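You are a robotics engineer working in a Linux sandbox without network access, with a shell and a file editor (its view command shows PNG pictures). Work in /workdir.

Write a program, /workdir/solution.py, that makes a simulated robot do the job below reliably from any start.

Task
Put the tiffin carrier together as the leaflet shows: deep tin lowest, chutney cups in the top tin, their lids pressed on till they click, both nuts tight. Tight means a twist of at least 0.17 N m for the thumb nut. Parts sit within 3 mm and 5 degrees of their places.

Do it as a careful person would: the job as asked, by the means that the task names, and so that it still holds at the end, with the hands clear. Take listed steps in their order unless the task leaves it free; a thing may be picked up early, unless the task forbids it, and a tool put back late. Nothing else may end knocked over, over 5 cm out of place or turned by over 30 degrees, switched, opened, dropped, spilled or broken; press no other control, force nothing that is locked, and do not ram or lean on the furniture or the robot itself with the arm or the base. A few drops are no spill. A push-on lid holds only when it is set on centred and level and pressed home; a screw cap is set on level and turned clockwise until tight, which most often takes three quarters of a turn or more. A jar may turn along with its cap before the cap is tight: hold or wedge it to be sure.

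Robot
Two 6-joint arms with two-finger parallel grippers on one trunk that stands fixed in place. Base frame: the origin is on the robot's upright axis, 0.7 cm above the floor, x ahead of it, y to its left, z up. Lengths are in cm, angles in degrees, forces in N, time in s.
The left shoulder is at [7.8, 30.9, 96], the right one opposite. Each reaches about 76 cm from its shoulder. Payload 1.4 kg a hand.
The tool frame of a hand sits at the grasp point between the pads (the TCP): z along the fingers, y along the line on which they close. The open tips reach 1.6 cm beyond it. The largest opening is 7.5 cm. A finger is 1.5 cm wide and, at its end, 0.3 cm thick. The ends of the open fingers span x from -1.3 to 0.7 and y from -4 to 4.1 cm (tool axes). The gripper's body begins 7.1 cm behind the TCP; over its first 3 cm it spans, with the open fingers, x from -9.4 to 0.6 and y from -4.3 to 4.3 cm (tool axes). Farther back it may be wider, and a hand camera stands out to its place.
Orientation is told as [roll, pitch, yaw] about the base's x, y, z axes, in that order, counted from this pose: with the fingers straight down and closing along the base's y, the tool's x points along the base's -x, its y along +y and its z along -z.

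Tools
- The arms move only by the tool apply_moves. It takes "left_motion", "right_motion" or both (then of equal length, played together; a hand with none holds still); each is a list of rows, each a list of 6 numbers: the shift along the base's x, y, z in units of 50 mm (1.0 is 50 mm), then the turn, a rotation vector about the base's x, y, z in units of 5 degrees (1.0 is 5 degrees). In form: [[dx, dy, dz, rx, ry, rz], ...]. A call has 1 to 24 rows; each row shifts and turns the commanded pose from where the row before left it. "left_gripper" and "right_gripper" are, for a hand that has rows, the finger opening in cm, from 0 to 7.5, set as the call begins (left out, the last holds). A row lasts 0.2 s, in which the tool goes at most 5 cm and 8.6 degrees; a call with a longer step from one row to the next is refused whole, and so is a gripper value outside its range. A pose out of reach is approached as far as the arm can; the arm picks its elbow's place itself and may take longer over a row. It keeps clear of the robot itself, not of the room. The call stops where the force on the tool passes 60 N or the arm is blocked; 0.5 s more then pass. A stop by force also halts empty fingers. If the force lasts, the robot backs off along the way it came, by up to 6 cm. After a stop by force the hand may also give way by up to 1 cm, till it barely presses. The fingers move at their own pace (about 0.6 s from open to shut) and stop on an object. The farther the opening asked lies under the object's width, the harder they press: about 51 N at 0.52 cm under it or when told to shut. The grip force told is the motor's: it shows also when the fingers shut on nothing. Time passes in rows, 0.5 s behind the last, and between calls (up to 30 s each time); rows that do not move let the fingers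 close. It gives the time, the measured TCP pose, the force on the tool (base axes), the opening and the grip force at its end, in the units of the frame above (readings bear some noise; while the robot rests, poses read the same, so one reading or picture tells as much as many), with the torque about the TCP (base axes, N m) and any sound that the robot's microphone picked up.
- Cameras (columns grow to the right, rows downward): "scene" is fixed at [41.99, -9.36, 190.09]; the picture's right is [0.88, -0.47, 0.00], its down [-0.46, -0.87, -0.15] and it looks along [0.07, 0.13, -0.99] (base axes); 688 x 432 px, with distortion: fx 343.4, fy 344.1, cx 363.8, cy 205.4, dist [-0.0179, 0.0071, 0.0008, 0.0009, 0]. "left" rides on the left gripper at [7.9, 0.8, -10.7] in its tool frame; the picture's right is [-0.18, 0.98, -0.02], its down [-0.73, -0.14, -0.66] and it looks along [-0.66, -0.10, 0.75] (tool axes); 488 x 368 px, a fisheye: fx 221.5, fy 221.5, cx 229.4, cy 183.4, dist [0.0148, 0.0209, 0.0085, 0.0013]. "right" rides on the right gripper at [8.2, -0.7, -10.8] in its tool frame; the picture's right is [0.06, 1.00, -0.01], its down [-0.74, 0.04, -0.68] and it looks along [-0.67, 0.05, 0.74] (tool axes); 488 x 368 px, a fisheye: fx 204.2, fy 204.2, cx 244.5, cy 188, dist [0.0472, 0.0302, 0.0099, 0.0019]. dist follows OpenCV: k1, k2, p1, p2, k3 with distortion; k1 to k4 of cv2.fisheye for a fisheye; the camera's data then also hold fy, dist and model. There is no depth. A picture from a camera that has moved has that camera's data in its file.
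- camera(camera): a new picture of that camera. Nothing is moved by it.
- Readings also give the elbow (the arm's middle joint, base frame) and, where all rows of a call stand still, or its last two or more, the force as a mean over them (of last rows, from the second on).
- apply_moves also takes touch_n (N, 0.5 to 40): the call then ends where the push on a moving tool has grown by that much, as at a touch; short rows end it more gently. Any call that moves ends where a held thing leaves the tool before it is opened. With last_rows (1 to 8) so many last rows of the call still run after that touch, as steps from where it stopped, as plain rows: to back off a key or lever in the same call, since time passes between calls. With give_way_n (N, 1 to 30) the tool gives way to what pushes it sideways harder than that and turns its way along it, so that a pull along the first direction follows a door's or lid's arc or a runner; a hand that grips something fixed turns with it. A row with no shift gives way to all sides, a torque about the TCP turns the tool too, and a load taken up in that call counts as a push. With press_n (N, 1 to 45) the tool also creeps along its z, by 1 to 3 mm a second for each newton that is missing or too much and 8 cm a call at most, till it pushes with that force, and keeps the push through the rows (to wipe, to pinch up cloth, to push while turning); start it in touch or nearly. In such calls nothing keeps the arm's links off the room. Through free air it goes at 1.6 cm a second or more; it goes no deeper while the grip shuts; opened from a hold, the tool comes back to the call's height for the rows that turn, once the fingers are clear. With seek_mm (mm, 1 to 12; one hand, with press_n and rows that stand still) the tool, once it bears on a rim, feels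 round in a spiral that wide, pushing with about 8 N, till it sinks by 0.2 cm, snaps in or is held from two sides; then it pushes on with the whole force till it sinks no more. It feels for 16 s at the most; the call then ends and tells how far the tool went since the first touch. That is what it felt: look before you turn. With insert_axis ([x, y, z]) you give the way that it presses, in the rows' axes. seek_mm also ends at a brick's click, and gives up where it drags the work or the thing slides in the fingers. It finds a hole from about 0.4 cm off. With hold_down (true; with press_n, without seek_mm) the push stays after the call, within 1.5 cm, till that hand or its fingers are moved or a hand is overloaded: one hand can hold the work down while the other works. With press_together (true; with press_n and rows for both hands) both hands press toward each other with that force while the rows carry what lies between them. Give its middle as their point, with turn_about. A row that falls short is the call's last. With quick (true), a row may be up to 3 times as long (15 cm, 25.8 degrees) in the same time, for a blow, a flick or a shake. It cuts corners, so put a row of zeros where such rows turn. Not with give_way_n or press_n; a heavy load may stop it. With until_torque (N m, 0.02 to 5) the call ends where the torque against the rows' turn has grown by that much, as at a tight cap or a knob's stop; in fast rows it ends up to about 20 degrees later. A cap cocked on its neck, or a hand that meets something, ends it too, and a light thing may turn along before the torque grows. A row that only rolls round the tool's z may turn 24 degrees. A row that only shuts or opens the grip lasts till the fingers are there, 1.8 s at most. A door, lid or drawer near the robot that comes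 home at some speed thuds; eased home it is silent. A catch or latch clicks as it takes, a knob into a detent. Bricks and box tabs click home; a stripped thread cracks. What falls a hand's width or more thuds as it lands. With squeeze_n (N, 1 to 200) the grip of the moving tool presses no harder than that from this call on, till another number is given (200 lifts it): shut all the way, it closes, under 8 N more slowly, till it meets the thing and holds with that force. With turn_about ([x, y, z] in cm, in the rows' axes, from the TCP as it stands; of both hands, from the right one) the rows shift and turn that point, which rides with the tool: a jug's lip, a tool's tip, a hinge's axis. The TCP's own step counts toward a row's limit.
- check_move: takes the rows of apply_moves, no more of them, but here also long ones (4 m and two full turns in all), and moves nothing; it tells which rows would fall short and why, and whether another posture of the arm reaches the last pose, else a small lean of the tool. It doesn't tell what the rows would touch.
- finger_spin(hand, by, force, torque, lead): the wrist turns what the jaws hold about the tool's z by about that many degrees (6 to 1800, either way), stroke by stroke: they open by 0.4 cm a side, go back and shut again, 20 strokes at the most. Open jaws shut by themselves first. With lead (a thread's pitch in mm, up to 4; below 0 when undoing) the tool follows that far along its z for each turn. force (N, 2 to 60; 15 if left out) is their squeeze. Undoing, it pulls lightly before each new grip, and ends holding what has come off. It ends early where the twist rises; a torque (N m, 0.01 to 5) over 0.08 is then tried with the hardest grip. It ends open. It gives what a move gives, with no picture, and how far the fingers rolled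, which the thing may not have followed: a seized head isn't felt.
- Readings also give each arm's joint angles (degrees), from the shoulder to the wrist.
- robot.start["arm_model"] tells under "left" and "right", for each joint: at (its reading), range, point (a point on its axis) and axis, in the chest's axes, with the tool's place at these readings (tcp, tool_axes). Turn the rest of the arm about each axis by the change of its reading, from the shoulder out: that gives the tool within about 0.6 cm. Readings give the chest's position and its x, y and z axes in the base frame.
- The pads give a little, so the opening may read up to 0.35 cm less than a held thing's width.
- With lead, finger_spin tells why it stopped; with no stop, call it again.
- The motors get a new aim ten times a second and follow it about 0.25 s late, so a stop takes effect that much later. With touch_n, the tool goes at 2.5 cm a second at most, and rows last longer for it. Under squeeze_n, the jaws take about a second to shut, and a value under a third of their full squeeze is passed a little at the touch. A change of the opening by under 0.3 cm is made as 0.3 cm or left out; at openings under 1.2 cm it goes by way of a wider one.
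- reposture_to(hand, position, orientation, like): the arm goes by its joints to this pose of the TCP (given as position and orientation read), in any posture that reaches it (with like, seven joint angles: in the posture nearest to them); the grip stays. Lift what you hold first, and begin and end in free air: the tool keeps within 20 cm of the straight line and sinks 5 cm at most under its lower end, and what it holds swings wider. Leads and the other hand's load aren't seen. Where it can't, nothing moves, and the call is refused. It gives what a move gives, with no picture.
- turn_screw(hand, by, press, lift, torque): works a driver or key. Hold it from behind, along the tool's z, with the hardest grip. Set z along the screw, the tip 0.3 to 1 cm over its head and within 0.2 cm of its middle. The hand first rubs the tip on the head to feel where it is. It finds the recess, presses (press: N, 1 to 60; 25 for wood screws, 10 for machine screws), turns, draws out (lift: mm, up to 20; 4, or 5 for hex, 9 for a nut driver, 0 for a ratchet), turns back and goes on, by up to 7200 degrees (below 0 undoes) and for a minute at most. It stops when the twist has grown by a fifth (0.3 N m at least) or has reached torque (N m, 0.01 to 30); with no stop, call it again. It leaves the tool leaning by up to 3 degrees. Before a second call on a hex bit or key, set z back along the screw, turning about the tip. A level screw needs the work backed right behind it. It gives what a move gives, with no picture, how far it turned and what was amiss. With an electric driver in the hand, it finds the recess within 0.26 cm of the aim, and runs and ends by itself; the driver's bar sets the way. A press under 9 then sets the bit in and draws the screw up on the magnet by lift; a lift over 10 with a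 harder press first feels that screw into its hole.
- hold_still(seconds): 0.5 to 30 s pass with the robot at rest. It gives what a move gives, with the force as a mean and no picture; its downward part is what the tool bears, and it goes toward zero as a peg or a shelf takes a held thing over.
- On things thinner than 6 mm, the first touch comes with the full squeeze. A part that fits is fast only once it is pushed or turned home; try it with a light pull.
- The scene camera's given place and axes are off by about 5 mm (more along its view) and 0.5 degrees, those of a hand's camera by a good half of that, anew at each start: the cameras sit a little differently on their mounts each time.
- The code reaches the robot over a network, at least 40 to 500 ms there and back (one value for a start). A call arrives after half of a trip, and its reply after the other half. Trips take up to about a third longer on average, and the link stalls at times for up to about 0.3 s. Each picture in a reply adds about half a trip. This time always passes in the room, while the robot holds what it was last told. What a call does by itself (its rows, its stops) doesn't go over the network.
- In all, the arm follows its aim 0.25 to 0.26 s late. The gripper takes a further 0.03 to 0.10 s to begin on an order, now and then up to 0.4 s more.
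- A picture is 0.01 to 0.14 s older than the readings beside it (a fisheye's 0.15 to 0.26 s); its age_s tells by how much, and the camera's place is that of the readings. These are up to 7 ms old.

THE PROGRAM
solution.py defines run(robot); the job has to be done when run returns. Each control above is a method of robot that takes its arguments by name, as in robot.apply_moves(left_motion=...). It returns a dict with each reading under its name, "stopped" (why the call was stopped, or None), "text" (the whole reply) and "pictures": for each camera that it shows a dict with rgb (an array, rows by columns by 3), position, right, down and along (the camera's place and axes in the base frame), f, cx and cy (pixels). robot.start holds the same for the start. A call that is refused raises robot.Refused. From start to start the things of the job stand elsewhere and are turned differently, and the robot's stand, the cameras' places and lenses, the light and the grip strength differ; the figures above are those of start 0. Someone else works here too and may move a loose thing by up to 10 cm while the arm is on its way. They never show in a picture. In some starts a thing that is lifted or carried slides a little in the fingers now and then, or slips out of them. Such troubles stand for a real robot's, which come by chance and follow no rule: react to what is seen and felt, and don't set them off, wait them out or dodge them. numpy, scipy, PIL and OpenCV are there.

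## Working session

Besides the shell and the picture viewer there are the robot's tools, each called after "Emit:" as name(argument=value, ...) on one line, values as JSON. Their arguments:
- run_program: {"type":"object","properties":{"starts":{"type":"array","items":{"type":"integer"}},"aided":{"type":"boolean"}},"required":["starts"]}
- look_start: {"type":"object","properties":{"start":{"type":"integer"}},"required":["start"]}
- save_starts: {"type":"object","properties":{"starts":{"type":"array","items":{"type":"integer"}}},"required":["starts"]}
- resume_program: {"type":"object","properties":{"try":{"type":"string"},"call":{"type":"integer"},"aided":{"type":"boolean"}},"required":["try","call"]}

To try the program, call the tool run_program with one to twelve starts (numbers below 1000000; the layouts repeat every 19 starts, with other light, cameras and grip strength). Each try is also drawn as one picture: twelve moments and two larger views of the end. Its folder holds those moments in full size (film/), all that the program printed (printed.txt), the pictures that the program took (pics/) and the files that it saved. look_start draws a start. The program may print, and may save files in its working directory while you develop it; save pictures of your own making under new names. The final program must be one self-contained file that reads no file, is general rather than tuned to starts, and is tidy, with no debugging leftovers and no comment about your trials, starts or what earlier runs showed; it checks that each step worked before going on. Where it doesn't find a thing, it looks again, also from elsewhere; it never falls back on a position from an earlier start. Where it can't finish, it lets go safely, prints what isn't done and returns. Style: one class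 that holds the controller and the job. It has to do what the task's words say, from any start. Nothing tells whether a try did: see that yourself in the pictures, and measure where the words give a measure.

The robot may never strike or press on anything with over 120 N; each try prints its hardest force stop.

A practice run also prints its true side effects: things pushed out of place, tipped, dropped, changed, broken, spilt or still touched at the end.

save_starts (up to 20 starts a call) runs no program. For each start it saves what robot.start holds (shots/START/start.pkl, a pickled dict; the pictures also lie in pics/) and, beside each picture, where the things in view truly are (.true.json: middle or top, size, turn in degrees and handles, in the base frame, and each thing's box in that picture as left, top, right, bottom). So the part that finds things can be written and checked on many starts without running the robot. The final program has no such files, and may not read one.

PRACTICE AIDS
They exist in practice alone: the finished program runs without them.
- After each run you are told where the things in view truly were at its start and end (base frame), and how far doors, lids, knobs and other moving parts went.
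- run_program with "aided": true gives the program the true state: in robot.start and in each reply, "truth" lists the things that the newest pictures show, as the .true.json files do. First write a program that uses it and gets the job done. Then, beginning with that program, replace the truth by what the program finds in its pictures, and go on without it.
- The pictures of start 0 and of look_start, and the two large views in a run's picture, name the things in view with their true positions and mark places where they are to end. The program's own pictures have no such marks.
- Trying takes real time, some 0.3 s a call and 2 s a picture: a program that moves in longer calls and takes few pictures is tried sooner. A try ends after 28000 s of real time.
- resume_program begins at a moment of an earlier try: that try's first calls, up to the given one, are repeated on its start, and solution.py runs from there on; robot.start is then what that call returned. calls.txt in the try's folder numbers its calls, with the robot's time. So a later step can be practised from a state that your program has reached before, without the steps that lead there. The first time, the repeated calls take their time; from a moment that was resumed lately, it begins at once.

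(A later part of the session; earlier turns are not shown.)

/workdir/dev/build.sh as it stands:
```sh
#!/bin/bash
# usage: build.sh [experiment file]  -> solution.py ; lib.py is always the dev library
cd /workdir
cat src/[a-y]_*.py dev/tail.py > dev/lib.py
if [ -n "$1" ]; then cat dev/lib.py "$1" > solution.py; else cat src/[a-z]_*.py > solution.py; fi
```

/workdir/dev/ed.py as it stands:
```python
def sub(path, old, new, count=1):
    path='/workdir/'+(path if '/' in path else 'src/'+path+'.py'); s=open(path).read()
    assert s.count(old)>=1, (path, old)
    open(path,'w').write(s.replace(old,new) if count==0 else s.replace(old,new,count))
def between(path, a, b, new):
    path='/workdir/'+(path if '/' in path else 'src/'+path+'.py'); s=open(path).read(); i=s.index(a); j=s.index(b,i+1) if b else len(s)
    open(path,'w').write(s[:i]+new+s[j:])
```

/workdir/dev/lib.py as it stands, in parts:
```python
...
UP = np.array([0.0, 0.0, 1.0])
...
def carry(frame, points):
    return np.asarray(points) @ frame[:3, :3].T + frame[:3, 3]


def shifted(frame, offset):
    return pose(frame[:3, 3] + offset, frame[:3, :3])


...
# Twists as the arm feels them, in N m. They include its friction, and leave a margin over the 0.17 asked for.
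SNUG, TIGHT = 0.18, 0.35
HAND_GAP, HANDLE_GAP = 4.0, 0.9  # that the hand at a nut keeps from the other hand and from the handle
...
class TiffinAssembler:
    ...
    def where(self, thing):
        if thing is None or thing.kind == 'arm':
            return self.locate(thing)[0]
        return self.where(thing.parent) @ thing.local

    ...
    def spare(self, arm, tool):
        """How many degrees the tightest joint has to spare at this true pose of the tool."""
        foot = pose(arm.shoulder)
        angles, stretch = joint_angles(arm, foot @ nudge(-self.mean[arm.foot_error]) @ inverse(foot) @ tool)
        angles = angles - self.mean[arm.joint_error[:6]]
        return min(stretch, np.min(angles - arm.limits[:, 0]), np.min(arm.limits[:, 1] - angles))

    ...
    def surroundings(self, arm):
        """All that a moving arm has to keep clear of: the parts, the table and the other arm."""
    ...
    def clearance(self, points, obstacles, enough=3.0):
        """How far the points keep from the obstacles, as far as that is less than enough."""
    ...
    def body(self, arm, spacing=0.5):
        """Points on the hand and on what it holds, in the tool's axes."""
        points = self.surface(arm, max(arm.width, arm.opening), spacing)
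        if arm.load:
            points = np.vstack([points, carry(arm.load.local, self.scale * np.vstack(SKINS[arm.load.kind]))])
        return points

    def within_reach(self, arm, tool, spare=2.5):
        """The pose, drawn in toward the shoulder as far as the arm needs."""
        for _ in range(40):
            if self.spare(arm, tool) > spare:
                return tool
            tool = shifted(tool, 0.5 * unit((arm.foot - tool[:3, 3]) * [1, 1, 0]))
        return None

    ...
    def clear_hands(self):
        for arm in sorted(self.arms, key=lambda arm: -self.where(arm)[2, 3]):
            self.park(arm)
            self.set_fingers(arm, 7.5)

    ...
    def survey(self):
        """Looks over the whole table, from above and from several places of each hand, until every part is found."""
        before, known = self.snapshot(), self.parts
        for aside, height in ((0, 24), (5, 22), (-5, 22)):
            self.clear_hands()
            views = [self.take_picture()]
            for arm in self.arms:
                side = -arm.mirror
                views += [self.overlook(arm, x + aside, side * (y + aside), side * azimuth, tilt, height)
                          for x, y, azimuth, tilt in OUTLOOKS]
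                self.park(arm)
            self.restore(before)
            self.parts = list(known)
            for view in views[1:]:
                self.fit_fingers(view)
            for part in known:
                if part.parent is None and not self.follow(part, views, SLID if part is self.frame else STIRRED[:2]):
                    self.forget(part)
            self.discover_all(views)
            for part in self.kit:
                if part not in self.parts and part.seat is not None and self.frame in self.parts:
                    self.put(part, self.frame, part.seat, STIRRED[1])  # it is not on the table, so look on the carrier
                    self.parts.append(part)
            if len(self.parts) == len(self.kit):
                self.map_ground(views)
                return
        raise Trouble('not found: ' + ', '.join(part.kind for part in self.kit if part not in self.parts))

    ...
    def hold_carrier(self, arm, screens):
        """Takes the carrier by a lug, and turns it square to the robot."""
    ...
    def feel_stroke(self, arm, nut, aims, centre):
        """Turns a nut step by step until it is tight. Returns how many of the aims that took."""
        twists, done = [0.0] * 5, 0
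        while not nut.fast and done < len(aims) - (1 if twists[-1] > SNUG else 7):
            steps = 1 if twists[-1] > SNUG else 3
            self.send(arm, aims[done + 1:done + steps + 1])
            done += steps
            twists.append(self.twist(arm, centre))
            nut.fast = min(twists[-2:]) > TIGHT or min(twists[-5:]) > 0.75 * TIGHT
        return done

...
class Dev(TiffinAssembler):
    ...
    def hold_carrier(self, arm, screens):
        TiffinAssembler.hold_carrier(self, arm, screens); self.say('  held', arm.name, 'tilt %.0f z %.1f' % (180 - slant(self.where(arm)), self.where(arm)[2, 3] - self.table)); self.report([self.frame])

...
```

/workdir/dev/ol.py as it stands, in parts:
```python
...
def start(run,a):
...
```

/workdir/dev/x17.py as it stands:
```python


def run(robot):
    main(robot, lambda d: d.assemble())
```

```bash
cd /workdir/dev && export OMP_NUM_THREADS=1 && cat > e.py <<'EOF'
from ed import *
sub('j_screw', "twists, done = [0.0] * 5, 0", "twists, done = nut.twists, 0")
sub('j_screw', "min(twists[-2:]) > TIGHT or min(twists[-5:]) > 0.75 * TIGHT", "min(twists[-2:]) > TIGHT or sum(twists[-40:]) > 40 * SLIPPING")
sub('j_screw', """        self.clear_hands()
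        self.hold_carrier(""", """        nut.twists = [0.0]
        self.clear_hands()
        self.hold_carrier(""")
sub('b_shapes', "SNUG, TIGHT = 0.18, 0.35", "SNUG, SLIPPING, TIGHT = 0.18, 0.27, 0.37")
EOF
python3 e.py && cd .. && bash dev/build.sh dev/x17.py && cp dev/lib.py dev/libs/lib032.py && python3 -c "
import ast;ast.parse(open('solution.py').read())"; free -m; df -h /workdir | tail -1
```

```text
               total        used        free      shared  buff/cache   available
Mem:            3987         401        3309          13         542        3585
Swap:              0           0           0
/dev/vda        252G  8.3G   73G  11% /
```

Emit:
run_program(starts=[77,78,79,80,81,83,85,88,90,91], aided=true)

```text
start 77: the program ran to its end; ended at 2912 s after 2416 calls; force stops 0; side effects: none; picture: runs/032_start77/film.png
truly, at the start (base frame, cm): tiffin frame middle [59.0, -10.8, 81.7], turned -91.0 degrees; deep tiffin tin middle [52.9, 6.2, 77.3], turned 41.0 degrees; shallow tiffin tin middle [55.2, 23.2, 76.4], turned 164.0 degrees; top tiffin tin middle [69.1, 5.9, 77.0], turned -54.0 degrees; tiffin lid middle [74.4, 24.2, 75.7], turned 174.0 degrees; tiffin handle middle [45.9, -35.9, 76.9], turned -71.0 degrees; chutney cup middle [68.9, -47.7, 75.2], turned 124.0 degrees; chutney cup middle [43.8, -18.1, 75.2], turned 96.0 degrees; chutney cup middle [40.6, -29.7, 75.6], turned 104.0 degrees; cup lid middle [43.7, -10.7, 74.0], turned -135.0 degrees; cup lid middle [53.6, -30.5, 74.9], turned -15.0 degrees; cup lid middle [36.6, -40.6, 74.0], turned 179.0 degrees; thumb nut middle [52.8, -39.8, 75.1], turned 148.0 degrees; thumb nut middle [57.5, -28.1, 75.1], turned -51.0 degrees; cup board middle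 [54.5, -33.3, 74.0], turned -99.0 degrees
truly, at the end (base frame, cm): tiffin frame middle [48.3, -11.6, 81.7], turned -109.0 degrees; deep tiffin tin middle [48.3, -11.6, 77.4], turned 71.0 degrees; shallow tiffin tin middle [48.3, -11.7, 81.8], turned 71.0 degrees; top tiffin tin middle [48.2, -11.7, 85.9], turned -109.0 degrees; tiffin lid middle [48.3, -11.7, 89.1], turned 71.0 degrees; tiffin handle middle [48.3, -11.7, 91.2], turned 71.0 degrees; thumb nut middle [50.5, -5.0, 89.8], turned 97.0 degrees; thumb nut middle [46.0, -18.2, 89.6], turned -45.0 degrees; cup board middle [54.5, -33.3, 74.0], turned -99.0 degrees
truly, parts that move: brown carton right bottom flap turns from 90 (shut) to 0 (open) degrees: -0 at the start, -0 to -0 on the way, -0 at the end; brown carton back wall turns from 90 (shut) to 0 (open) degrees: 178 at the start, 178 to 178 on the way, 178 at the end; brown carton back bottom flap turns from 90 (shut) to 0 (open) degrees: 0 at the start, 0 to 0 on the way, 0 at the end
 0.1
[2414] CHECKPOINT 18
[2414] STEP 19 empty_hands [] t=2906
[2416] CHECKPOINT 19
The tiffin carrier is put together.
[2416] real 5654 s, cpu 219 s

start 78: the program ran to its end; ended at 3775 s after 2551 calls; force stops 0; side effects: none; picture: runs/032_start78/film.png
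truly, at the start (base frame, cm): tiffin frame middle [48.5, -3.9, 82.1], turned -106.0 degrees; deep tiffin tin middle [45.0, 34.0, 77.4], turned 138.0 degrees; shallow tiffin tin middle [43.4, 12.7, 76.5], turned -38.0 degrees; top tiffin tin middle [61.0, 12.0, 77.1], turned -52.0 degrees; tiffin lid middle [60.6, 28.0, 75.8], turned -50.0 degrees; tiffin handle middle [57.4, -28.3, 77.1], turned 81.0 degrees; chutney cup middle [34.1, -33.3, 76.1], turned 169.0 degrees; chutney cup middle [37.8, -17.8, 76.1], turned 15.0 degrees; chutney cup middle [35.6, -4.2, 75.4], turned -35.0 degrees; cup lid middle [49.9, -21.7, 75.0], turned -66.0 degrees; cup lid middle [47.3, -27.6, 75.0], turned 152.0 degrees; cup lid middle [42.9, -39.6, 74.7], turned 69.0 degrees; thumb nut middle [32.0, -44.0, 74.4], turned 172.0 degrees; thumb nut middle [33.2, -25.1, 74.5], turned -139.0 degrees; cup board middle [47.7, -27.9, 74.1], turned -97.0 degrees; tin board middle [54.4, 20.6, 74.1], turned -97.0 degrees
truly, at the end (base frame, cm): tiffin frame middle [42.3, -6.5, 82.1], turned -106.0 degrees; deep tiffin tin middle [42.3, -6.5, 77.7], turned 73.0 degrees; shallow tiffin tin middle [42.4, -6.4, 82.2], turned -106.0 degrees; top tiffin tin middle [42.4, -6.4, 86.4], turned -106.0 degrees; tiffin lid middle [42.4, -6.5, 89.8], turned -106.0 degrees; tiffin handle middle [42.4, -6.4, 91.9], turned 74.0 degrees; thumb nut middle [44.3, 0.5, 90.4], turned 74.0 degrees; thumb nut middle [40.3, -13.5, 90.3], turned 116.0 degrees; cup board middle [47.7, -27.9, 74.1], turned -97.0 degrees
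truly, parts that move: brown carton back bottom flap turns from 90 (shut) to 0 (open) degrees: 0 at the start, 0 to 0 on the way, 0 at the end
 0.1
[2549] CHECKPOINT 18
[2549] STEP 19 empty_hands [] t=3770
[2551] CHECKPOINT 19
The tiffin carrier is put together.
[2551] real 6837 s, cpu 212 s

start 79: the program ran to its end; ended at 2685 s after 2029 calls; force stops 0; side effects: none; picture: runs/032_start79/film.png
truly, at the start (base frame, cm): tiffin frame middle [52.5, 3.6, 81.6], turned -75.0 degrees; deep tiffin tin middle [42.5, 24.5, 77.3], turned 19.0 degrees; shallow tiffin tin middle [58.5, 44.6, 76.4], turned -5.0 degrees; top tiffin tin middle [57.2, 26.1, 77.0], turned -36.0 degrees; tiffin lid middle [36.4, 39.3, 75.7], turned 154.0 degrees; tiffin handle middle [66.8, -15.7, 76.9], turned 104.0 degrees; chutney cup middle [70.5, -29.0, 75.2], turned 10.0 degrees; chutney cup middle [60.4, -8.4, 76.0], turned 175.0 degrees; chutney cup middle [57.0, -32.9, 75.2], turned -165.0 degrees; cup lid middle [40.6, -8.5, 74.1], turned -172.0 degrees; cup lid middle [55.8, -19.2, 74.9], turned 21.0 degrees; cup lid middle [50.0, -12.2, 74.9], turned 109.0 degrees; thumb nut middle [51.0, -30.5, 74.4], turned -145.0 degrees; thumb nut middle [43.1, -1.9, 74.3], turned 6.0 degrees; tin board middle [48.2, 32.7, 74.1], turned -81.0 degrees; cup board middle [59.1, -17.3, 74.1], turned -79.0 degrees
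truly, at the end (base frame, cm): tiffin frame middle [46.5, -0.3, 81.6], turned -97.0 degrees; deep tiffin tin middle [46.5, -0.4, 77.4], turned -98.0 degrees; shallow tiffin tin middle [46.5, -0.2, 81.7], turned -97.0 degrees; top tiffin tin middle [46.6, -0.3, 85.7], turned -98.0 degrees; tiffin lid middle [46.6, -0.4, 88.9], turned 82.0 degrees; tiffin handle middle [46.6, -0.4, 91.0], turned 82.0 degrees; thumb nut middle [45.6, -7.2, 89.4], turned -90.0 degrees; thumb nut middle [47.4, 6.5, 89.6], turned -64.0 degrees; tin board middle [48.2, 32.7, 74.1], turned -81.0 degrees
truly, parts that move: brown carton back bottom flap turns from 90 (shut) to 0 (open) degrees: 0 at the start, 0 to 0 on the way, 0 at the end
 0.1
[2027] CHECKPOINT 18
[2027] STEP 19 empty_hands [] t=2680
[2029] CHECKPOINT 19
The tiffin carrier is put together.
[2029] real 5570 s, cpu 164 s

start 80: the program ran to its end; ended at 2328 s after 1969 calls; force stops 0; side effects: none; picture: runs/032_start80/film.png
truly, at the start (base frame, cm): tiffin frame middle [48.8, -5.3, 81.9], turned -118.0 degrees; deep tiffin tin middle [42.3, 38.6, 77.5], turned 100.0 degrees; shallow tiffin tin middle [54.7, 21.3, 76.7], turned -39.0 degrees; top tiffin tin middle [41.9, 19.0, 77.3], turned 99.0 degrees; tiffin lid middle [67.5, 40.3, 75.7], turned 73.0 degrees; tiffin handle middle [59.7, -35.2, 77.2], turned -93.0 degrees; chutney cup middle [39.0, 3.6, 75.6], turned -124.0 degrees; chutney cup middle [43.2, -22.0, 76.3], turned -152.0 degrees; chutney cup middle [34.6, -5.7, 75.6], turned 100.0 degrees; cup lid middle [34.6, -16.0, 74.5], turned 165.0 degrees; cup lid middle [48.9, -26.9, 75.3], turned -1.0 degrees; cup lid middle [44.3, -37.4, 75.3], turned 66.0 degrees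; thumb nut middle [60.5, -18.7, 75.5], turned 107.0 degrees; thumb nut middle [36.4, -38.5, 75.1], turned -39.0 degrees; cup board middle [49.9, -28.0, 74.4], turned -95.0 degrees; tin board middle [50.2, 28.2, 74.4], turned -95.0 degrees
truly, at the end (base frame, cm): tiffin frame middle [43.9, -3.3, 81.9], turned -96.0 degrees; deep tiffin tin middle [43.9, -3.2, 77.8], turned -97.0 degrees; shallow tiffin tin middle [43.8, -3.2, 82.0], turned -97.0 degrees; top tiffin tin middle [43.9, -3.3, 86.0], turned -96.0 degrees; tiffin lid middle [43.9, -3.4, 89.1], turned 84.0 degrees; tiffin handle middle [43.9, -3.4, 91.1], turned -96.0 degrees; thumb nut middle [43.1, -10.0, 89.6], turned -69.0 degrees; thumb nut middle [44.6, 3.5, 89.7], turned -13.0 degrees; tin board middle [50.2, 28.2, 74.4], turned -95.0 degrees; cup board middle [49.9, -27.9, 74.4], turned -96.0 degrees
truly, parts that move: brown carton back wall turns from 90 (shut) to 0 (open) degrees: 178 at the start, 178 to 178 on the way, 178 at the end; brown carton back bottom flap turns from 90 (shut) to 0 (open) degrees: 0 at the start, 0 to 0 on the way, 0 at the end
 0.1
[1967] CHECKPOINT 18
[1967] STEP 19 empty_hands [] t=2323
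[1969] CHECKPOINT 19
The tiffin carrier is put together.
[1969] real 5035 s, cpu 194 s

start 81: the program ran to its end; ended at 4586 s after 3876 calls; force stops 0; side effects: none; picture: runs/032_start81/film.png
truly, at the start (base frame, cm): tiffin frame middle [50.9, -5.3, 80.8], turned -85.0 degrees; deep tiffin tin middle [45.5, 28.9, 76.6], turned 175.0 degrees; shallow tiffin tin middle [42.5, 15.6, 75.8], turned 143.0 degrees; top tiffin tin middle [60.2, 13.9, 76.3], turned -49.0 degrees; tiffin lid middle [62.5, 29.1, 75.1], turned 5.0 degrees; tiffin handle middle [57.9, -26.9, 76.3], turned -77.0 degrees; chutney cup middle [32.2, -32.8, 74.6], turned -106.0 degrees; chutney cup middle [57.4, -38.1, 75.4], turned 67.0 degrees; chutney cup middle [52.3, -32.0, 75.4], turned -172.0 degrees; cup lid middle [38.7, -2.9, 73.5], turned 145.0 degrees; cup lid middle [44.5, -26.3, 74.3], turned -177.0 degrees; cup lid middle [46.0, -19.3, 74.3], turned -164.0 degrees; thumb nut middle [37.1, -26.9, 74.6], turned 99.0 degrees; thumb nut middle [38.4, -44.2, 73.8], turned -164.0 degrees; cup board middle [49.1, -26.8, 73.5], turned -94.0 degrees; tin board middle [53.1, 22.1, 73.5], turned -94.0 degrees
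truly, at the end (base frame, cm): tiffin frame middle [35.2, -9.8, 81.1], turned -96.0 degrees; deep tiffin tin middle [35.3, -10.0, 77.0], turned 83.0 degrees; shallow tiffin tin middle [35.1, -9.9, 81.2], turned 84.0 degrees; top tiffin tin middle [34.9, -9.8, 85.1], turned -97.0 degrees; tiffin lid middle [34.9, -9.6, 88.1], turned -96.0 degrees; tiffin handle middle [34.8, -9.6, 90.1], turned -96.0 degrees; thumb nut middle [38.5, -23.2, 74.6], turned 61.0 degrees; thumb nut middle [35.5, -2.9, 88.7], turned 143.0 degrees; cup board middle [49.3, -27.4, 73.5], turned -93.0 degrees
truly, parts that move: brown carton back bottom flap turns from 90 (shut) to 0 (open) degrees: 0 at the start, 0 to 0 on the way, 0 at the end; brown carton back top flap turns from 90 (shut) to 0 (open) degrees: 0 at the start, 0 to 0 on the way, 0 at the end; brown carton back wall turns from 90 (shut) to 0 (open) degrees: 178 at the start, 178 to 178 on the way, 178 at the end; brown carton right bottom flap turns from 90 (shut) to 0 (open) degrees: -0 at the start, -0 to -0 on the way, -0 at the end
-0.6 -0.2] 
[3876] CHECKPOINT 16
Not done: right nut, tightening the left nut, tightening the right nut, the last check
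[3876] real 9163 s, cpu 291 s

start 83: the program ran to its end; ended at 3503 s after 2991 calls; force stops 0; side effects: none; picture: runs/032_start83/film.png
truly, at the start (base frame, cm): tiffin frame middle [55.0, -11.6, 82.0], turned -119.0 degrees; deep tiffin tin middle [50.1, 8.8, 77.5], turned 134.0 degrees; shallow tiffin tin middle [71.0, 22.1, 76.6], turned -38.0 degrees; top tiffin tin middle [66.4, 3.9, 77.2], turned -63.0 degrees; tiffin lid middle [54.1, 26.8, 75.9], turned -54.0 degrees; tiffin handle middle [57.7, -39.5, 77.1], turned 82.0 degrees; chutney cup middle [41.2, -16.0, 75.4], turned -119.0 degrees; chutney cup middle [32.5, -23.2, 75.4], turned -139.0 degrees; chutney cup middle [33.2, -40.1, 76.2], turned 33.0 degrees; cup lid middle [54.7, -29.4, 75.0], turned 6.0 degrees; cup lid middle [47.3, -33.2, 75.0], turned -68.0 degrees; cup lid middle [44.4, -9.0, 74.2], turned -34.0 degrees; thumb nut middle [45.0, -44.7, 75.3], turned 56.0 degrees; thumb nut middle [42.2, -55.1, 74.5], turned 53.0 degrees; cup board middle [48.3, -35.1, 74.2], turned -104.0 degrees; tin board middle [61.1, 14.2, 74.2], turned -108.0 degrees
truly, at the end (base frame, cm): tiffin frame middle [55.0, -14.1, 82.0], turned -101.0 degrees; deep tiffin tin middle [55.0, -14.1, 77.6], turned 78.0 degrees; shallow tiffin tin middle [55.0, -14.0, 82.1], turned -102.0 degrees; top tiffin tin middle [55.0, -14.0, 86.2], turned -102.0 degrees; tiffin lid middle [55.1, -14.1, 89.5], turned -101.0 degrees; tiffin handle middle [55.1, -14.1, 91.6], turned 79.0 degrees; thumb nut middle [53.6, -21.1, 90.0], turned 174.0 degrees; thumb nut middle [56.4, -7.1, 90.1], turned 60.0 degrees; cup board middle [48.3, -35.1, 74.2], turned -104.0 degrees
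truly, parts that move: brown carton back bottom flap turns from 90 (shut) to 0 (open) degrees: 0 at the start, 0 to 0 on the way, 0 at the end
 0.4
[2989] CHECKPOINT 18
[2989] STEP 19 empty_hands [] t=3498
[2991] CHECKPOINT 19
The tiffin carrier is put together.
[2991] real 7634 s, cpu 263 s

start 85: the program ran to its end; ended at 3132 s after 2095 calls; force stops 0; side effects: none; picture: runs/032_start85/film.png
truly, at the start (base frame, cm): tiffin frame middle [63.2, -1.7, 81.5], turned -80.0 degrees; deep tiffin tin middle [53.2, 18.6, 77.0], turned -40.0 degrees; shallow tiffin tin middle [53.5, 38.4, 76.1], turned -100.0 degrees; top tiffin tin middle [70.6, 15.2, 76.7], turned -54.0 degrees; tiffin lid middle [74.5, 34.5, 75.4], turned -93.0 degrees; tiffin handle middle [65.1, -25.1, 76.6], turned 84.0 degrees; chutney cup middle [53.1, -17.1, 75.6], turned -41.0 degrees; chutney cup middle [49.1, -42.1, 74.8], turned -20.0 degrees; chutney cup middle [48.8, -7.5, 74.8], turned 118.0 degrees; cup lid middle [40.5, -21.7, 73.7], turned -46.0 degrees; cup lid middle [53.7, -25.9, 74.5], turned -172.0 degrees; cup lid middle [60.2, -42.6, 73.7], turned -34.0 degrees; thumb nut middle [46.7, 4.5, 73.9], turned -125.0 degrees; thumb nut middle [45.2, -28.2, 74.7], turned 94.0 degrees
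truly, at the end (base frame, cm): tiffin frame middle [51.5, -3.1, 81.5], turned -87.0 degrees; deep tiffin tin middle [51.5, -3.2, 77.1], turned -87.0 degrees; shallow tiffin tin middle [51.6, -3.1, 81.6], turned -87.0 degrees; top tiffin tin middle [51.6, -3.1, 85.8], turned -87.0 degrees; tiffin lid middle [74.5, 34.5, 75.4], turned -93.0 degrees; tiffin handle middle [65.1, -25.1, 76.6], turned 84.0 degrees; chutney cup middle [53.5, -5.8, 85.5], turned -65.0 degrees; chutney cup middle [48.3, -3.3, 85.5], turned -1.0 degrees; chutney cup middle [53.2, -0.1, 85.5], turned -163.0 degrees; cup lid middle [48.3, -3.3, 87.0], turned -5.0 degrees; cup lid middle [53.2, -0.1, 87.0], turned -157.0 degrees; cup lid middle [53.5, -5.8, 87.1], turned -31.0 degrees; thumb nut middle [58.1, -16.5, 74.7], turned -166.0 degrees; thumb nut middle [45.2, -28.2, 74.7], turned 94.0 degrees
truly, parts that move: brown carton back bottom flap turns from 90 (shut) to 0 (open) degrees: 0 at the start, 0 to 0 on the way, 0 at the end
id of cup 3, tiffin lid, handle, left nut, right nut, tightening the left nut, tightening the right nut, the last check
[2095] real 3266 s, cpu 169 s

start 88: the program ran to its end; ended at 2949 s after 2415 calls; force stops 0; side effects: none; picture: runs/032_start88/film.png
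truly, at the start (base frame, cm): tiffin frame middle [59.7, 4.0, 81.7], turned -81.0 degrees; deep tiffin tin middle [54.5, 20.6, 77.2], turned -123.0 degrees; shallow tiffin tin middle [53.4, 34.4, 76.4], turned 167.0 degrees; top tiffin tin middle [68.4, 19.8, 77.0], turned -51.0 degrees; tiffin lid middle [70.0, 34.4, 75.7], turned -51.0 degrees; tiffin handle middle [66.3, -23.1, 77.0], turned 82.0 degrees; chutney cup middle [38.6, -20.2, 75.2], turned 49.0 degrees; chutney cup middle [50.2, -30.2, 76.1], turned 61.0 degrees; chutney cup middle [41.4, -9.8, 75.2], turned 81.0 degrees; cup lid middle [48.6, 4.0, 74.1], turned -79.0 degrees; cup lid middle [52.7, -18.6, 75.0], turned -36.0 degrees; cup lid middle [40.2, -29.0, 74.6], turned -66.0 degrees; thumb nut middle [53.3, -33.9, 74.6], turned -25.0 degrees; thumb nut middle [61.7, -17.3, 75.2], turned 136.0 degrees; cup board middle [56.2, -20.8, 74.1], turned -96.0 degrees; tin board middle [61.9, 27.9, 74.1], turned -96.0 degrees
truly, at the end (base frame, cm): tiffin frame middle [47.7, 17.6, 81.7], turned -78.0 degrees; deep tiffin tin middle [47.7, 17.6, 77.5], turned -78.0 degrees; shallow tiffin tin middle [47.7, 17.6, 81.8], turned 102.0 degrees; top tiffin tin middle [47.7, 17.6, 85.8], turned -78.0 degrees; tiffin lid middle [47.8, 17.5, 89.0], turned -78.0 degrees; tiffin handle middle [47.8, 17.5, 91.0], turned 102.0 degrees; thumb nut middle [49.2, 10.8, 89.5], turned 48.0 degrees; thumb nut middle [46.3, 24.3, 89.6], turned -175.0 degrees
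truly, parts that move: brown carton back bottom flap turns from 90 (shut) to 0 (open) degrees: 0 at the start, 0 to 0 on the way, 0 at the end
 0.1
[2413] CHECKPOINT 18
[2413] STEP 19 empty_hands [] t=2945
[2415] CHECKPOINT 19
The tiffin carrier is put together.
[2415] real 7229 s, cpu 358 s

start 90: the program ran to its end; ended at 5131 s after 4214 calls; force stops 0; side effects: none; picture: runs/032_start90/film.png
truly, at the start (base frame, cm): tiffin frame middle [52.7, -3.6, 81.5], turned -72.0 degrees; deep tiffin tin middle [43.9, 16.4, 77.0], turned 116.0 degrees; shallow tiffin tin middle [45.9, 31.6, 76.2], turned 55.0 degrees; top tiffin tin middle [61.5, 14.4, 76.7], turned -50.0 degrees; tiffin lid middle [64.5, 28.4, 75.5], turned -58.0 degrees; tiffin handle middle [55.0, -27.3, 76.6], turned 66.0 degrees; chutney cup middle [33.5, -16.8, 75.4], turned 92.0 degrees; chutney cup middle [46.0, -17.8, 75.7], turned 38.0 degrees; chutney cup middle [29.2, -30.2, 75.0], turned -103.0 degrees; cup lid middle [37.7, -8.6, 73.9], turned -56.0 degrees; cup lid middle [41.4, -25.8, 74.6], turned 40.0 degrees; cup lid middle [45.6, -43.0, 73.9], turned -43.0 degrees; thumb nut middle [51.2, -21.1, 74.9], turned -16.0 degrees; thumb nut middle [30.8, -42.6, 74.1], turned -45.0 degrees; cup board middle [46.2, -27.0, 73.8], turned -99.0 degrees; tin board middle [54.2, 23.0, 73.8], turned -95.0 degrees
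truly, at the end (base frame, cm): tiffin frame middle [36.6, -14.7, 81.5], turned -117.0 degrees; deep tiffin tin middle [36.6, -14.7, 77.2], turned 62.0 degrees; shallow tiffin tin middle [36.6, -14.6, 81.6], turned -117.0 degrees; top tiffin tin middle [36.7, -14.6, 85.6], turned -117.0 degrees; tiffin lid middle [36.6, -14.8, 88.8], turned -117.0 degrees; tiffin handle middle [36.6, -14.8, 90.9], turned 63.0 degrees; thumb nut middle [39.8, -8.5, 89.4], turned 138.0 degrees; thumb nut middle [33.4, -20.9, 89.4], turned 101.0 degrees; cup board middle [45.2, -32.6, 73.8], turned -86.0 degrees
truly, parts that move: brown carton front bottom flap turns from 90 (shut) to 0 (open) degrees: 0 at the start, 0 to 0 on the way, 0 at the end
 0.2
[4212] CHECKPOINT 18
[4212] STEP 19 empty_hands [] t=5127
[4214] CHECKPOINT 19
The tiffin carrier is put together.
[4214] real 9974 s, cpu 419 s

start 91: the program ran to its end; ended at 217 s after 173 calls; force stops 0; side effects: tf deep is still touched; picture: runs/032_start91/film.png
truly, at the start (base frame, cm): tiffin frame middle [50.8, -9.0, 81.8], turned -90.0 degrees; deep tiffin tin middle [45.5, 10.5, 77.5], turned -17.0 degrees; shallow tiffin tin middle [54.5, 31.9, 76.5], turned -2.0 degrees; top tiffin tin middle [62.3, 6.5, 77.2], turned -58.0 degrees; tiffin lid middle [71.4, 26.5, 75.7], turned -96.0 degrees; tiffin handle middle [54.5, -35.7, 77.2], turned 78.0 degrees; chutney cup middle [32.3, -22.6, 76.0], turned 150.0 degrees; chutney cup middle [41.2, -10.7, 75.5], turned -129.0 degrees; chutney cup middle [35.6, -33.0, 76.3], turned -77.0 degrees; cup lid middle [27.8, -45.7, 74.4], turned 5.0 degrees; cup lid middle [45.4, -30.2, 75.2], turned 145.0 degrees; cup lid middle [39.3,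 -41.9, 75.2], turned -175.0 degrees; thumb nut middle [50.6, -29.4, 75.4], turned 60.0 degrees; thumb nut middle [51.3, -22.7, 75.4], turned 64.0 degrees; cup board middle [45.3, -32.4, 74.4], turned -103.0 degrees; tin board middle [56.8, 15.3, 74.4], turned -103.0 degrees
truly, at the end (base frame, cm): tiffin frame middle [42.7, -6.7, 81.8], turned -98.0 degrees; deep tiffin tin middle [44.6, 10.3, 80.1], turned -14.0 degrees; shallow tiffin tin middle [54.5, 31.9, 76.5], turned -2.0 degrees; top tiffin tin middle [62.3, 6.5, 77.2], turned -58.0 degrees; tiffin lid middle [71.4, 26.5, 75.7], turned -96.0 degrees; tiffin handle middle [54.5, -35.7, 77.2], turned 78.0 degrees; chutney cup middle [32.3, -22.6, 76.0], turned 150.0 degrees; chutney cup middle [46.2, -23.5, 76.3], turned 34.0 degrees; chutney cup middle [35.6, -33.0, 76.3], turned -77.0 degrees; cup lid middle [27.8, -45.7, 74.4], turned 5.0 degrees; cup lid middle [45.4, -30.2, 75.2], turned 145.0 degrees; cup lid middle [39.3, -41.9, 75.2], turned -175.0 degrees; thumb nut middle [50.6, -29.4, 75.4], turned 60.0 degrees; thumb nut middle [51.3, -22.7, 75.4], turned 64.0 degrees; tin board middle [56.8, 15.3, 74.4], turned -103.0 degrees; cup board middle [45.4, -32.4, 74.4], turned -103.0 degrees
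, lid of cup 3, tiffin lid, handle, left nut, right nut, tightening the left nut, tightening the right nut, the last check
[173] real 350 s, cpu 55 s
```

```bash
cd /workdir && for s in 77 78 79 80 81 83 85 88 90 91; do echo "== $s"; grep -E "STEP|Setback|!!|FIND|LUGS|Error|Not done" runs/032_start$s/out.txt | sed -E 's/STEP ([0-9]+) .*/S\1/' | cut -c1-130 | tr '\n' ' ' | cut -c1-1700; echo; done
```

```text
== 77
[0] S1 [37] S2 [189] S3 Setback: the deep tin does not sit right [435] S4 [535] S5 [623] S6 [628] FIND AGAIN cup [711] S7 [783] S8 [856] S9 [885]  !! stopped in row 16 (right hand): the held thing left the tool; the commanded pose is now the measured one heard: thud | s Setback: stopped in row 16 (right hand): the held thing left the tool; the commanded pose is now the measured one [1042]  !! None heard: snap [1045] S10 [1131]  !! None heard: snap [1134] S11 [1229]  !! None heard: snap [1232] S12 Setback: the tiffin lid does not sit right [1497] S13 [1569] S14 [1841] S15 [2224] S16 [2330] S17 [2402] S18 [2414] S19 

== 78
[0] S1 [39] S2 [57] FIND AGAIN cup [229] S3 [435] S4 [566] S5 [752] S6 [826] S7 [898] S8 [969] S9 [1063]  !! None heard: snap [1066] S10 [1163]  !! None heard: snap [1166] S11 [1331]  !! None heard: snap [1334] S12 [1410] S13 [1492] S14 [1722] S15 [2028]  !! stopped in row 1 (left hand): the held thing left the tool; the commanded pose is now the measured one stopped in row 1 Setback: stopped in row 1 (left hand): the held thing left the tool; the commanded pose is now the measured one [2159] S16 [2217]  !! stopped in row 2 (left hand): the held thing left the tool; the commanded pose is now the measured one stopped in row 2 Setback: stopped in row 2 (left hand): the held thing left the tool; the commanded pose is now the measured one [2403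] S17 Setback: a nut is off its rod [2535] S18 [2549] S19 

== 79
[0] S1 [37] S2 [187] S3 [286] S4 [380] S5 [470] S6 [546] S7 [616] S8 [693] S9 [804]  !! None heard: snap [807] S10 [907]  !! None heard: snap [910] S11 [1019]  !! None heard: snap [1022] S12 [1096] S13 [1171] S14 [1380] S15 [1848] S16 [1953] S17 [2013] S18 [2027] S19 

== 80
[0] S1 [39] S2 [190] S3 [289] S4 [382] S5 [462] S6 [540] S7 [613] S8 [681] S9 [810]  !! None heard: snap [813] S10 [904]  !! None heard: snap [907] S11 [995]  !! None heard: snap [998] S12 [1078] S13 [1150] S14 [1388] S15 [1807] S16 [1885] S17 [1953] S18 [1967] S19 

== 81
[0] S1 [37] S2 [124]  !! stopped in row 1 (right hand): the held thing left the tool; the commanded pose is now the measured one stopped in row 1 Setback: stopped in row 1 (right hand): the held thing left the tool; the commanded pose is now the measured one [162] S3 [268] S4 [365] S5 [444] S6 [520] S7 [595] S8 [674] S9 [786]  !! None heard: snap [789] S10 [883]  !! None heard: snap [886] S11 [993]  !! None heard: snap [996] S12 [1071] S13 [1142] S14 [1379] S15 Setback: the nut does not go into its place Setback: the nut does not go into its place Setback: the nut does not go into its place Setback: the nut does not go into its place Setback: the nut does not go into its place Setback: the nut does not go into its place [3851] S16 Not done: right nut, tightening the left nut, tightening the right nut, the last check 

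== 83
[0] S1 [39] S2 [96] FIND AGAIN cup [111] FIND AGAIN cup [126] FIND AGAIN cup [141] FIND AGAIN cup [152] S3 [257] S4 [514] S5 [541] LUGS top tin 15.049780119504435 [678] LUGS top tin 19.766234380043354 Setback: the top tin does not sit right [805] S6 Setback: the cup does not sit right [921] S7 [993] S8 [1271] S9 [1363]  !! None heard: snap [1366] S10 [1460]  !! None heard: snap [1463] S11 [1565]  !! None heard: snap [1568] S12 [1760] S13 [1838] S14 [2158] S15 [2610] S16 [2914] S17 [2976] S18 [2989] S19 

== 85
[0] S1 [38] S2 [190] S3 [292] S4 [481] S5 [566] S6 [641] S7 [722] S8 [795] S9 [892]  !! None heard: snap [895] S10 Setback: a cup lid does not click Setback: a cup lid does not click [1291]  !! None heard: snap [1294] S11 Setback: a cup lid does not click [1536]  !! None heard: snap Setback: a cup lid does not click Setback: a cup lid does not click Setback: a cup lid does not click Setback: a cup lid does not click Setback: a cup lid does not click [2091] S12 Not done: lid of cup 3, tiffin lid, handle, left nut, right nut, tightening the left nut, tightening the right nut, the last check 

== 88
[0] S1 [37] S2 [137] S3 [238] S4 [333] S5 [415] S6 [485] S7 [760] S8 [834] S9 [927]  !! None heard: snap [930] S10 [1024]  !! None heard: snap [1027] S11 [1121]  !! None heard: snap [1124] S12 [1197] S13 [1269] S14 [1496] S15 [2027] S16 Setback: the fingers missed the lug Setback: the carrier is not where it was [2339] S17 [2400] S18 [2413] S19 

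== 90
[0] S1 [37] S2 [193] S3 [295] S4 [393] S5 [475] S6 [547] S7 [622] S8 [696] S9 [796]  !! None heard: snap [799] S10 [1002]  !! None heard: snap [1005] S11 [1098]  !! None heard: snap [1101] S12 [1176] S13 [1249] S14 [1468] S15 Setback: the nut does not go into its place [1869] FIND AGAIN nut Setback: the carrier is not where it was Setback: the nut does not go into its place Setback: the nut does not go into its place Setback: the nut does not go into its place [3899] S16 [4142] S17 [4198] S18 [4212] S19 

== 91
[0] S1 [37] S2 [143] S3 Setback: the right arm finds no free path Setback: the right arm finds no free path Setback: the right arm finds no free path Setback: the right arm finds no free path Setback: the right arm finds no free path Setback: the right arm finds no free path [173] S4 Setback: the right arm finds no free path Setback: the right arm finds no free path Setback: the right arm finds no free path Setback: the right arm finds no free path Setback: the right arm finds no free path Setback: the right arm finds no free path Not done: deep tin, shallow tin, top tin, cup 1, cup 2, cup 3, lid of cup 1, lid of cup 2, lid of cup 3, tiffin lid, handle, left  
```

```bash
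cd /workdir/dev && cat lg.sh; bash lg.sh 032_start91 140 173 | cut -c1-170 | head -30; cat cp.py; cat cl.py
```

```text
#!/bin/bash
# lg.sh run_start from to [grep -v pattern]
awk -v a=$2 -v b=$3 '{ if (match($0,/^\[[0-9]+\]/)) n=substr($0,2,RLENGTH-2)+0; if (n>=a && n<=b) print }' /workdir/runs/$1/out.txt | grep -vE "${4:-zzzz}" | sed -E 's/ +/ /g; s/\[ /[/g; s/ \]/]/g' | cut -c1-170
[142] follow frame 0.70/369 0.72/373 moved [-0.16 -0. -0.01] [0.2 0.4 0.2] 
[143] CHECKPOINT 02
[143] STEP 3 thread ['deep tin'] t=187
[143] plan deep tin 3 right cost 2.4 tilt 30 0.5s
[147] follow deep tin 0.49/445 0.50/431 0.51/444 moved [0.03 0. 0.] [0.2 0. -0.2] 
[154] lower -0.04 of 0.00 in 7 calls miss [-0.07 0.01] lag [-0.01 0.04 0.12]
[156] follow deep tin 0.42/440 0.50/436 0.49/444 moved [0.11 -0.13 -0.07] [0.1 0.1 -0.8] 
[165] lower 0.12 of 0.00 in 9 calls miss [0.04 0.03] lag [-0.11 0.25 0.38]
[169] lower 0.21 of 0.00 in 4 calls miss [-0.07 -0.1] lag [-0.09 0.07 0.09]
[170] shut 0.32 56.0
[173] follow deep tin 0.38/339 0.36/340 0.41/373 0.40/374 moved [-0.47 0.15 0.06] [0.4 -0.2 3.7] 
Setback: the right arm finds no free path
Setback: the right arm finds no free path
Setback: the right arm finds no free path
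Setback: the right arm finds no free path
Setback: the right arm finds no free path
Setback: the right arm finds no free path
[173] STEP 4 empty_hands [] t=217
Setback: the right arm finds no free path
Setback: the right arm finds no free path
Setback: the right arm finds no free path
Setback: the right arm finds no free path
Setback: the right arm finds no free path
Setback: the right arm finds no free path
Not done: deep tin, shallow tin, top tin, cup 1, cup 2, cup 3, lid of cup 1, lid of cup 2, lid of cup 3, tiffin lid, handle, left nut, right nut, tightening the left nut,
[173] real 350 s, cpu 55 s
from lib import *
class R: log=[0]; truth=None
def load(f):
    d = Dev.__new__(Dev); vars(d).update(pickle.load(open('/workdir/runs/'+f+'.pkl','rb'))); d.robot=R; return d
import pickle,numpy as np,sys
np.set_printoptions(precision=1,suppress=True,linewidth=200)
L=pickle.load(open(f'/workdir/runs/{sys.argv[1]}/log.pkl','rb')); h=sys.argv[2]
for i in range(int(sys.argv[3]),int(sys.argv[4])+1):
    n,kw,r=L[i]
    if h+'_position' not in r: print(i,n,kw); continue
    m=[(k[0],len(v),(np.sum(v,0)*5).round(1).tolist()) for k,v in kw.items() if 'motion' in k]
    print(i,n[:5],*m,*[f'{k[:6]}={v:.1f}' for k,v in kw.items() if 'grip' in k],np.array(r[h+'_position']),np.array(r[h+'_orientation']),'F',np.array(r[h+'_ft_force']),r[h+'_width'], np.array(r[h+'_joint angles']).round(0) if sys.argv[5:] else '')
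```

View /workdir/runs/032_start91/film.png

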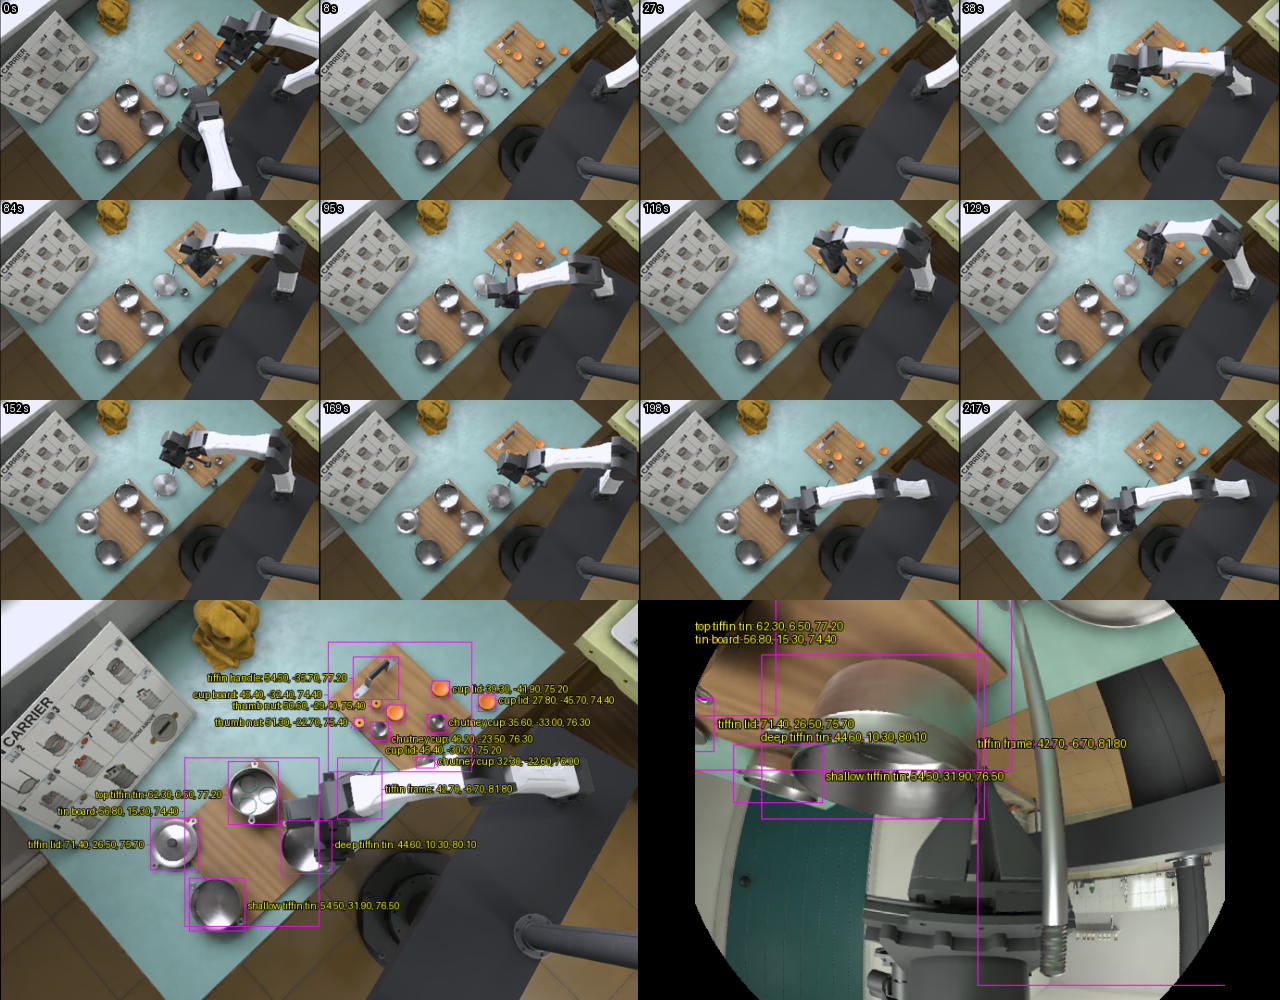

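```bash
cd /workdir/dev && cat replay.py ol.py
```

```text
"""replay.py RUN STAGE LASTCALL : replays with the run's own code and dumps every follow() as a case"""
import sys,re,glob,pickle,importlib,os,cv2,copy
sys.path.insert(0,'/workdir/dev/libs')
class Done(BaseException): pass
class Replay:
    Refused=ZeroDivisionError
    def __init__(s,run,at,last):
        s.all=pickle.load(open(f'/workdir/runs/{run}/log.pkl','rb')); s.log=s.all[:at+1]; s.last=min(last,len(s.all)-1)
        pics=sorted([f for f in glob.glob(f'/workdir/runs/{run}/pics/*.png') if '/000_' not in f[-16:]],key=lambda f:int(os.path.basename(f).split('_')[0]))
        s.pics=dict(zip([i for i,e in enumerate(s.all) if e[0]=='camera'],pics)); s.start=s.all[0][2]
        s.truth=([e[2]['truth'] for e in s.log if 'truth' in e[2]] or [None])[-1]
    def __getattr__(s,name):
        def call(**kw):
            i=len(s.log)
            if i>s.last: raise Done
            e=s.all[i]; assert e[0]==name,(i,e[0],name); s.log.append(e); rep=copy.deepcopy(e[2])
            if name=='camera': rep['pictures'][kw['camera']]['rgb']=cv2.imread(s.pics[i])[...,::-1].copy()
            if 'truth' in rep: s.truth=rep['truth']
            return rep
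        return call
def setup(run,first,last,L=None):
    L=L or importlib.import_module('lib'+run[:3])
    cps=[(int(a),b) for a,b in re.findall(r'\[(\d+)\] CHECKPOINT (\w+)',open(f'/workdir/runs/{run}/out.txt').read()) if int(a)<=first]
    if not cps: d=L.Dev(Replay(run,0,last))
    else:
        at,stage=cps[-1]
        d=L.Dev.__new__(L.Dev); vars(d).update(pickle.load(open(f'/workdir/runs/{run}/cp_{stage}.pkl','rb'))); d.robot=Replay(run,at,last); d.stage=stage
    d.save_overlays=False
    return L,d
if __name__=='__main__':
    run,first,last=sys.argv[1],int(sys.argv[2]),int(sys.argv[3])
    L,d=setup(run,first,last); old=L.Dev.follow; L.Dev.say=lambda *a:None
    def follow(self,part,views,slacks,*a):
        i=len(self.robot.log)-1
        if i>=first and len(views)<4 and (len(sys.argv)<5 or re.search(sys.argv[4],part.kind)):
            state={k:v for k,v in vars(self).items() if k not in('robot','pending','wood','inland')}
            keep=[a.surfaces for a in self.arms]
            for a_ in self.arms: a_.surfaces={}
            vs=[(v.i,self.robot.pics[v.i],list(self.robot.log[v.i][2]['pictures'].values())[0],v.arm,getattr(v,'angles',0),getattr(v,'reading',0),v.depth.astype('float16')) for v in views]
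            truth=[t for v in views for t in self.robot.log[v.i][2].get('truth',[])]
            pickle.dump((state,part,vs,slacks,truth),open(f'/workdir/cases/{run}_{i:04d}_{part.kind.replace(" ","")}.pkl','wb'))
            for a_,k in zip(self.arms,keep): a_.surfaces=k
        return old(self,part,views,slacks,*a)
    L.Dev.follow=follow
    try: d.assemble()
    except Done: pass
"""open-loop replay: exact replay up to call a, then the present estimator on the recorded looks up to b"""
from replay import *
import lib, numpy as np
from lib import inverse,carry,HEIGHT,norm,KIND
def start(run,a):
    f=f'/tmp/ol_{run}_{a}.pkl'
    if not os.path.exists(f):
        L,d=setup(run,a,a); L.Dev.say=lambda *a:None
        try: d.assemble()
        except Done: pass
        for x in d.arms: x.surfaces={}
        pickle.dump({k:v for k,v in vars(d).items() if k not in('robot','pending')},open(f,'wb'))
    d=lib.Dev.__new__(lib.Dev); vars(d).update(pickle.load(open(f,'rb'))); d.robot=Replay(run,a,99999); d.save_overlays=False
    return d
def looks(d,b):
    r=d.robot
    while len(r.log)<=b:
        n,kw,rep=r.all[len(r.log)]
        if n!='camera':
            r.log.append(r.all[len(r.log)])
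            for x in d.arms: d.read_arm(x,rep)
            continue
        i=len(r.log); arms=[]
        while r.all[i][0]=='camera': arms.append(getattr(d,r.all[i][1]['camera'])); i+=1
        d.rested=True; vs=d.look(arms); r.truth=[t for v in vs for t in r.all[v.i][2]['truth']]; yield vs
def err(d,p):
    c=carry(d.where(p),[0,0,HEIGHT[p.kind]*d.scale/2]); ts=[t for t in d.robot.truth if KIND.get(t['name'])==p.kind]
    return c-min(ts,key=lambda t:norm(c-t['centre']))['centre'] if ts else c*np.nan
```

```bash
cd /workdir/dev && export OMP_NUM_THREADS=1 && cat > t63.py <<'EOF'
from ol import *
from lib import *
d=start('032_start91',173); arm=d.right; self=d
obs,pts,st=d.surroundings(arm),d.body(arm,0.8),d.where(arm)
print(st[:3,3],d.spare(arm,st),arm.angles)
for z in range(0,30,2):
    t=shifted(st,z*UP); w=d.within_reach(arm,t)
    print(z,round(d.spare(arm,t),1),round(d.clearance(carry(t,pts),obs),2), None if w is None else (w[:3,3],round(d.clearance(carry(w,pts),obs),2)))
EOF
python3 t63.py
```

```text
Setback: the right arm finds no free path
Setback: the right arm finds no free path
Setback: the right arm finds no free path
Setback: the right arm finds no free path
Setback: the right arm finds no free path
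Setback: the right arm finds no free path
Setback: the right arm finds no free path
Setback: the right arm finds no free path
Setback: the right arm finds no free path
Setback: the right arm finds no free path
Setback: the right arm finds no free path
Setback: the right arm finds no free path
Not done: deep tin, shallow tin, top tin, cup 1, cup 2, cup 3, lid of cup 1, lid of cup 2, lid of cup 3, tiffin lid, handle, left nut, right nut, tightening the left nut, tightening the right nut, the last check
[41.6   6.85 82.43] 13.289857793509274 [ 39.3  63.3  44.5  73.5  55.  -81.6]
0 13.3 1.89 (array([41.6 ,  6.85, 82.43]), np.float64(1.89))
2 9.5 3.0 (array([41.6 ,  6.85, 84.43]), 3.0)
4 4.2 3.0 (array([41.6 ,  6.85, 86.43]), 3.0)
6 -4.2 3.0 (array([40.9 ,  6.13, 88.43]), 3.0)
8 -28.9 3.0 (array([40.21,  5.41, 90.43]), np.float64(2.85))
10 -57.3 3.0 (array([39.16,  4.33, 92.43]), np.float64(1.91))
12 -88.7 3.0 (array([37.78,  2.89, 94.43]), np.float64(0.97))
14 -123.1 3.0 (array([36.04,  1.09, 96.43]), np.float64(1.92))
16 -160.5 3.0 (array([33.61, -1.43, 98.43]), 3.0)
18 -201.0 3.0 (array([ 29.09,  -6.1 , 100.43]), 3.0)
20 -244.4 3.0 None
22 -290.8 3.0 None
24 -340.3 3.0 None
26 -392.7 3.0 None
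28 -448.1 3.0 None
```

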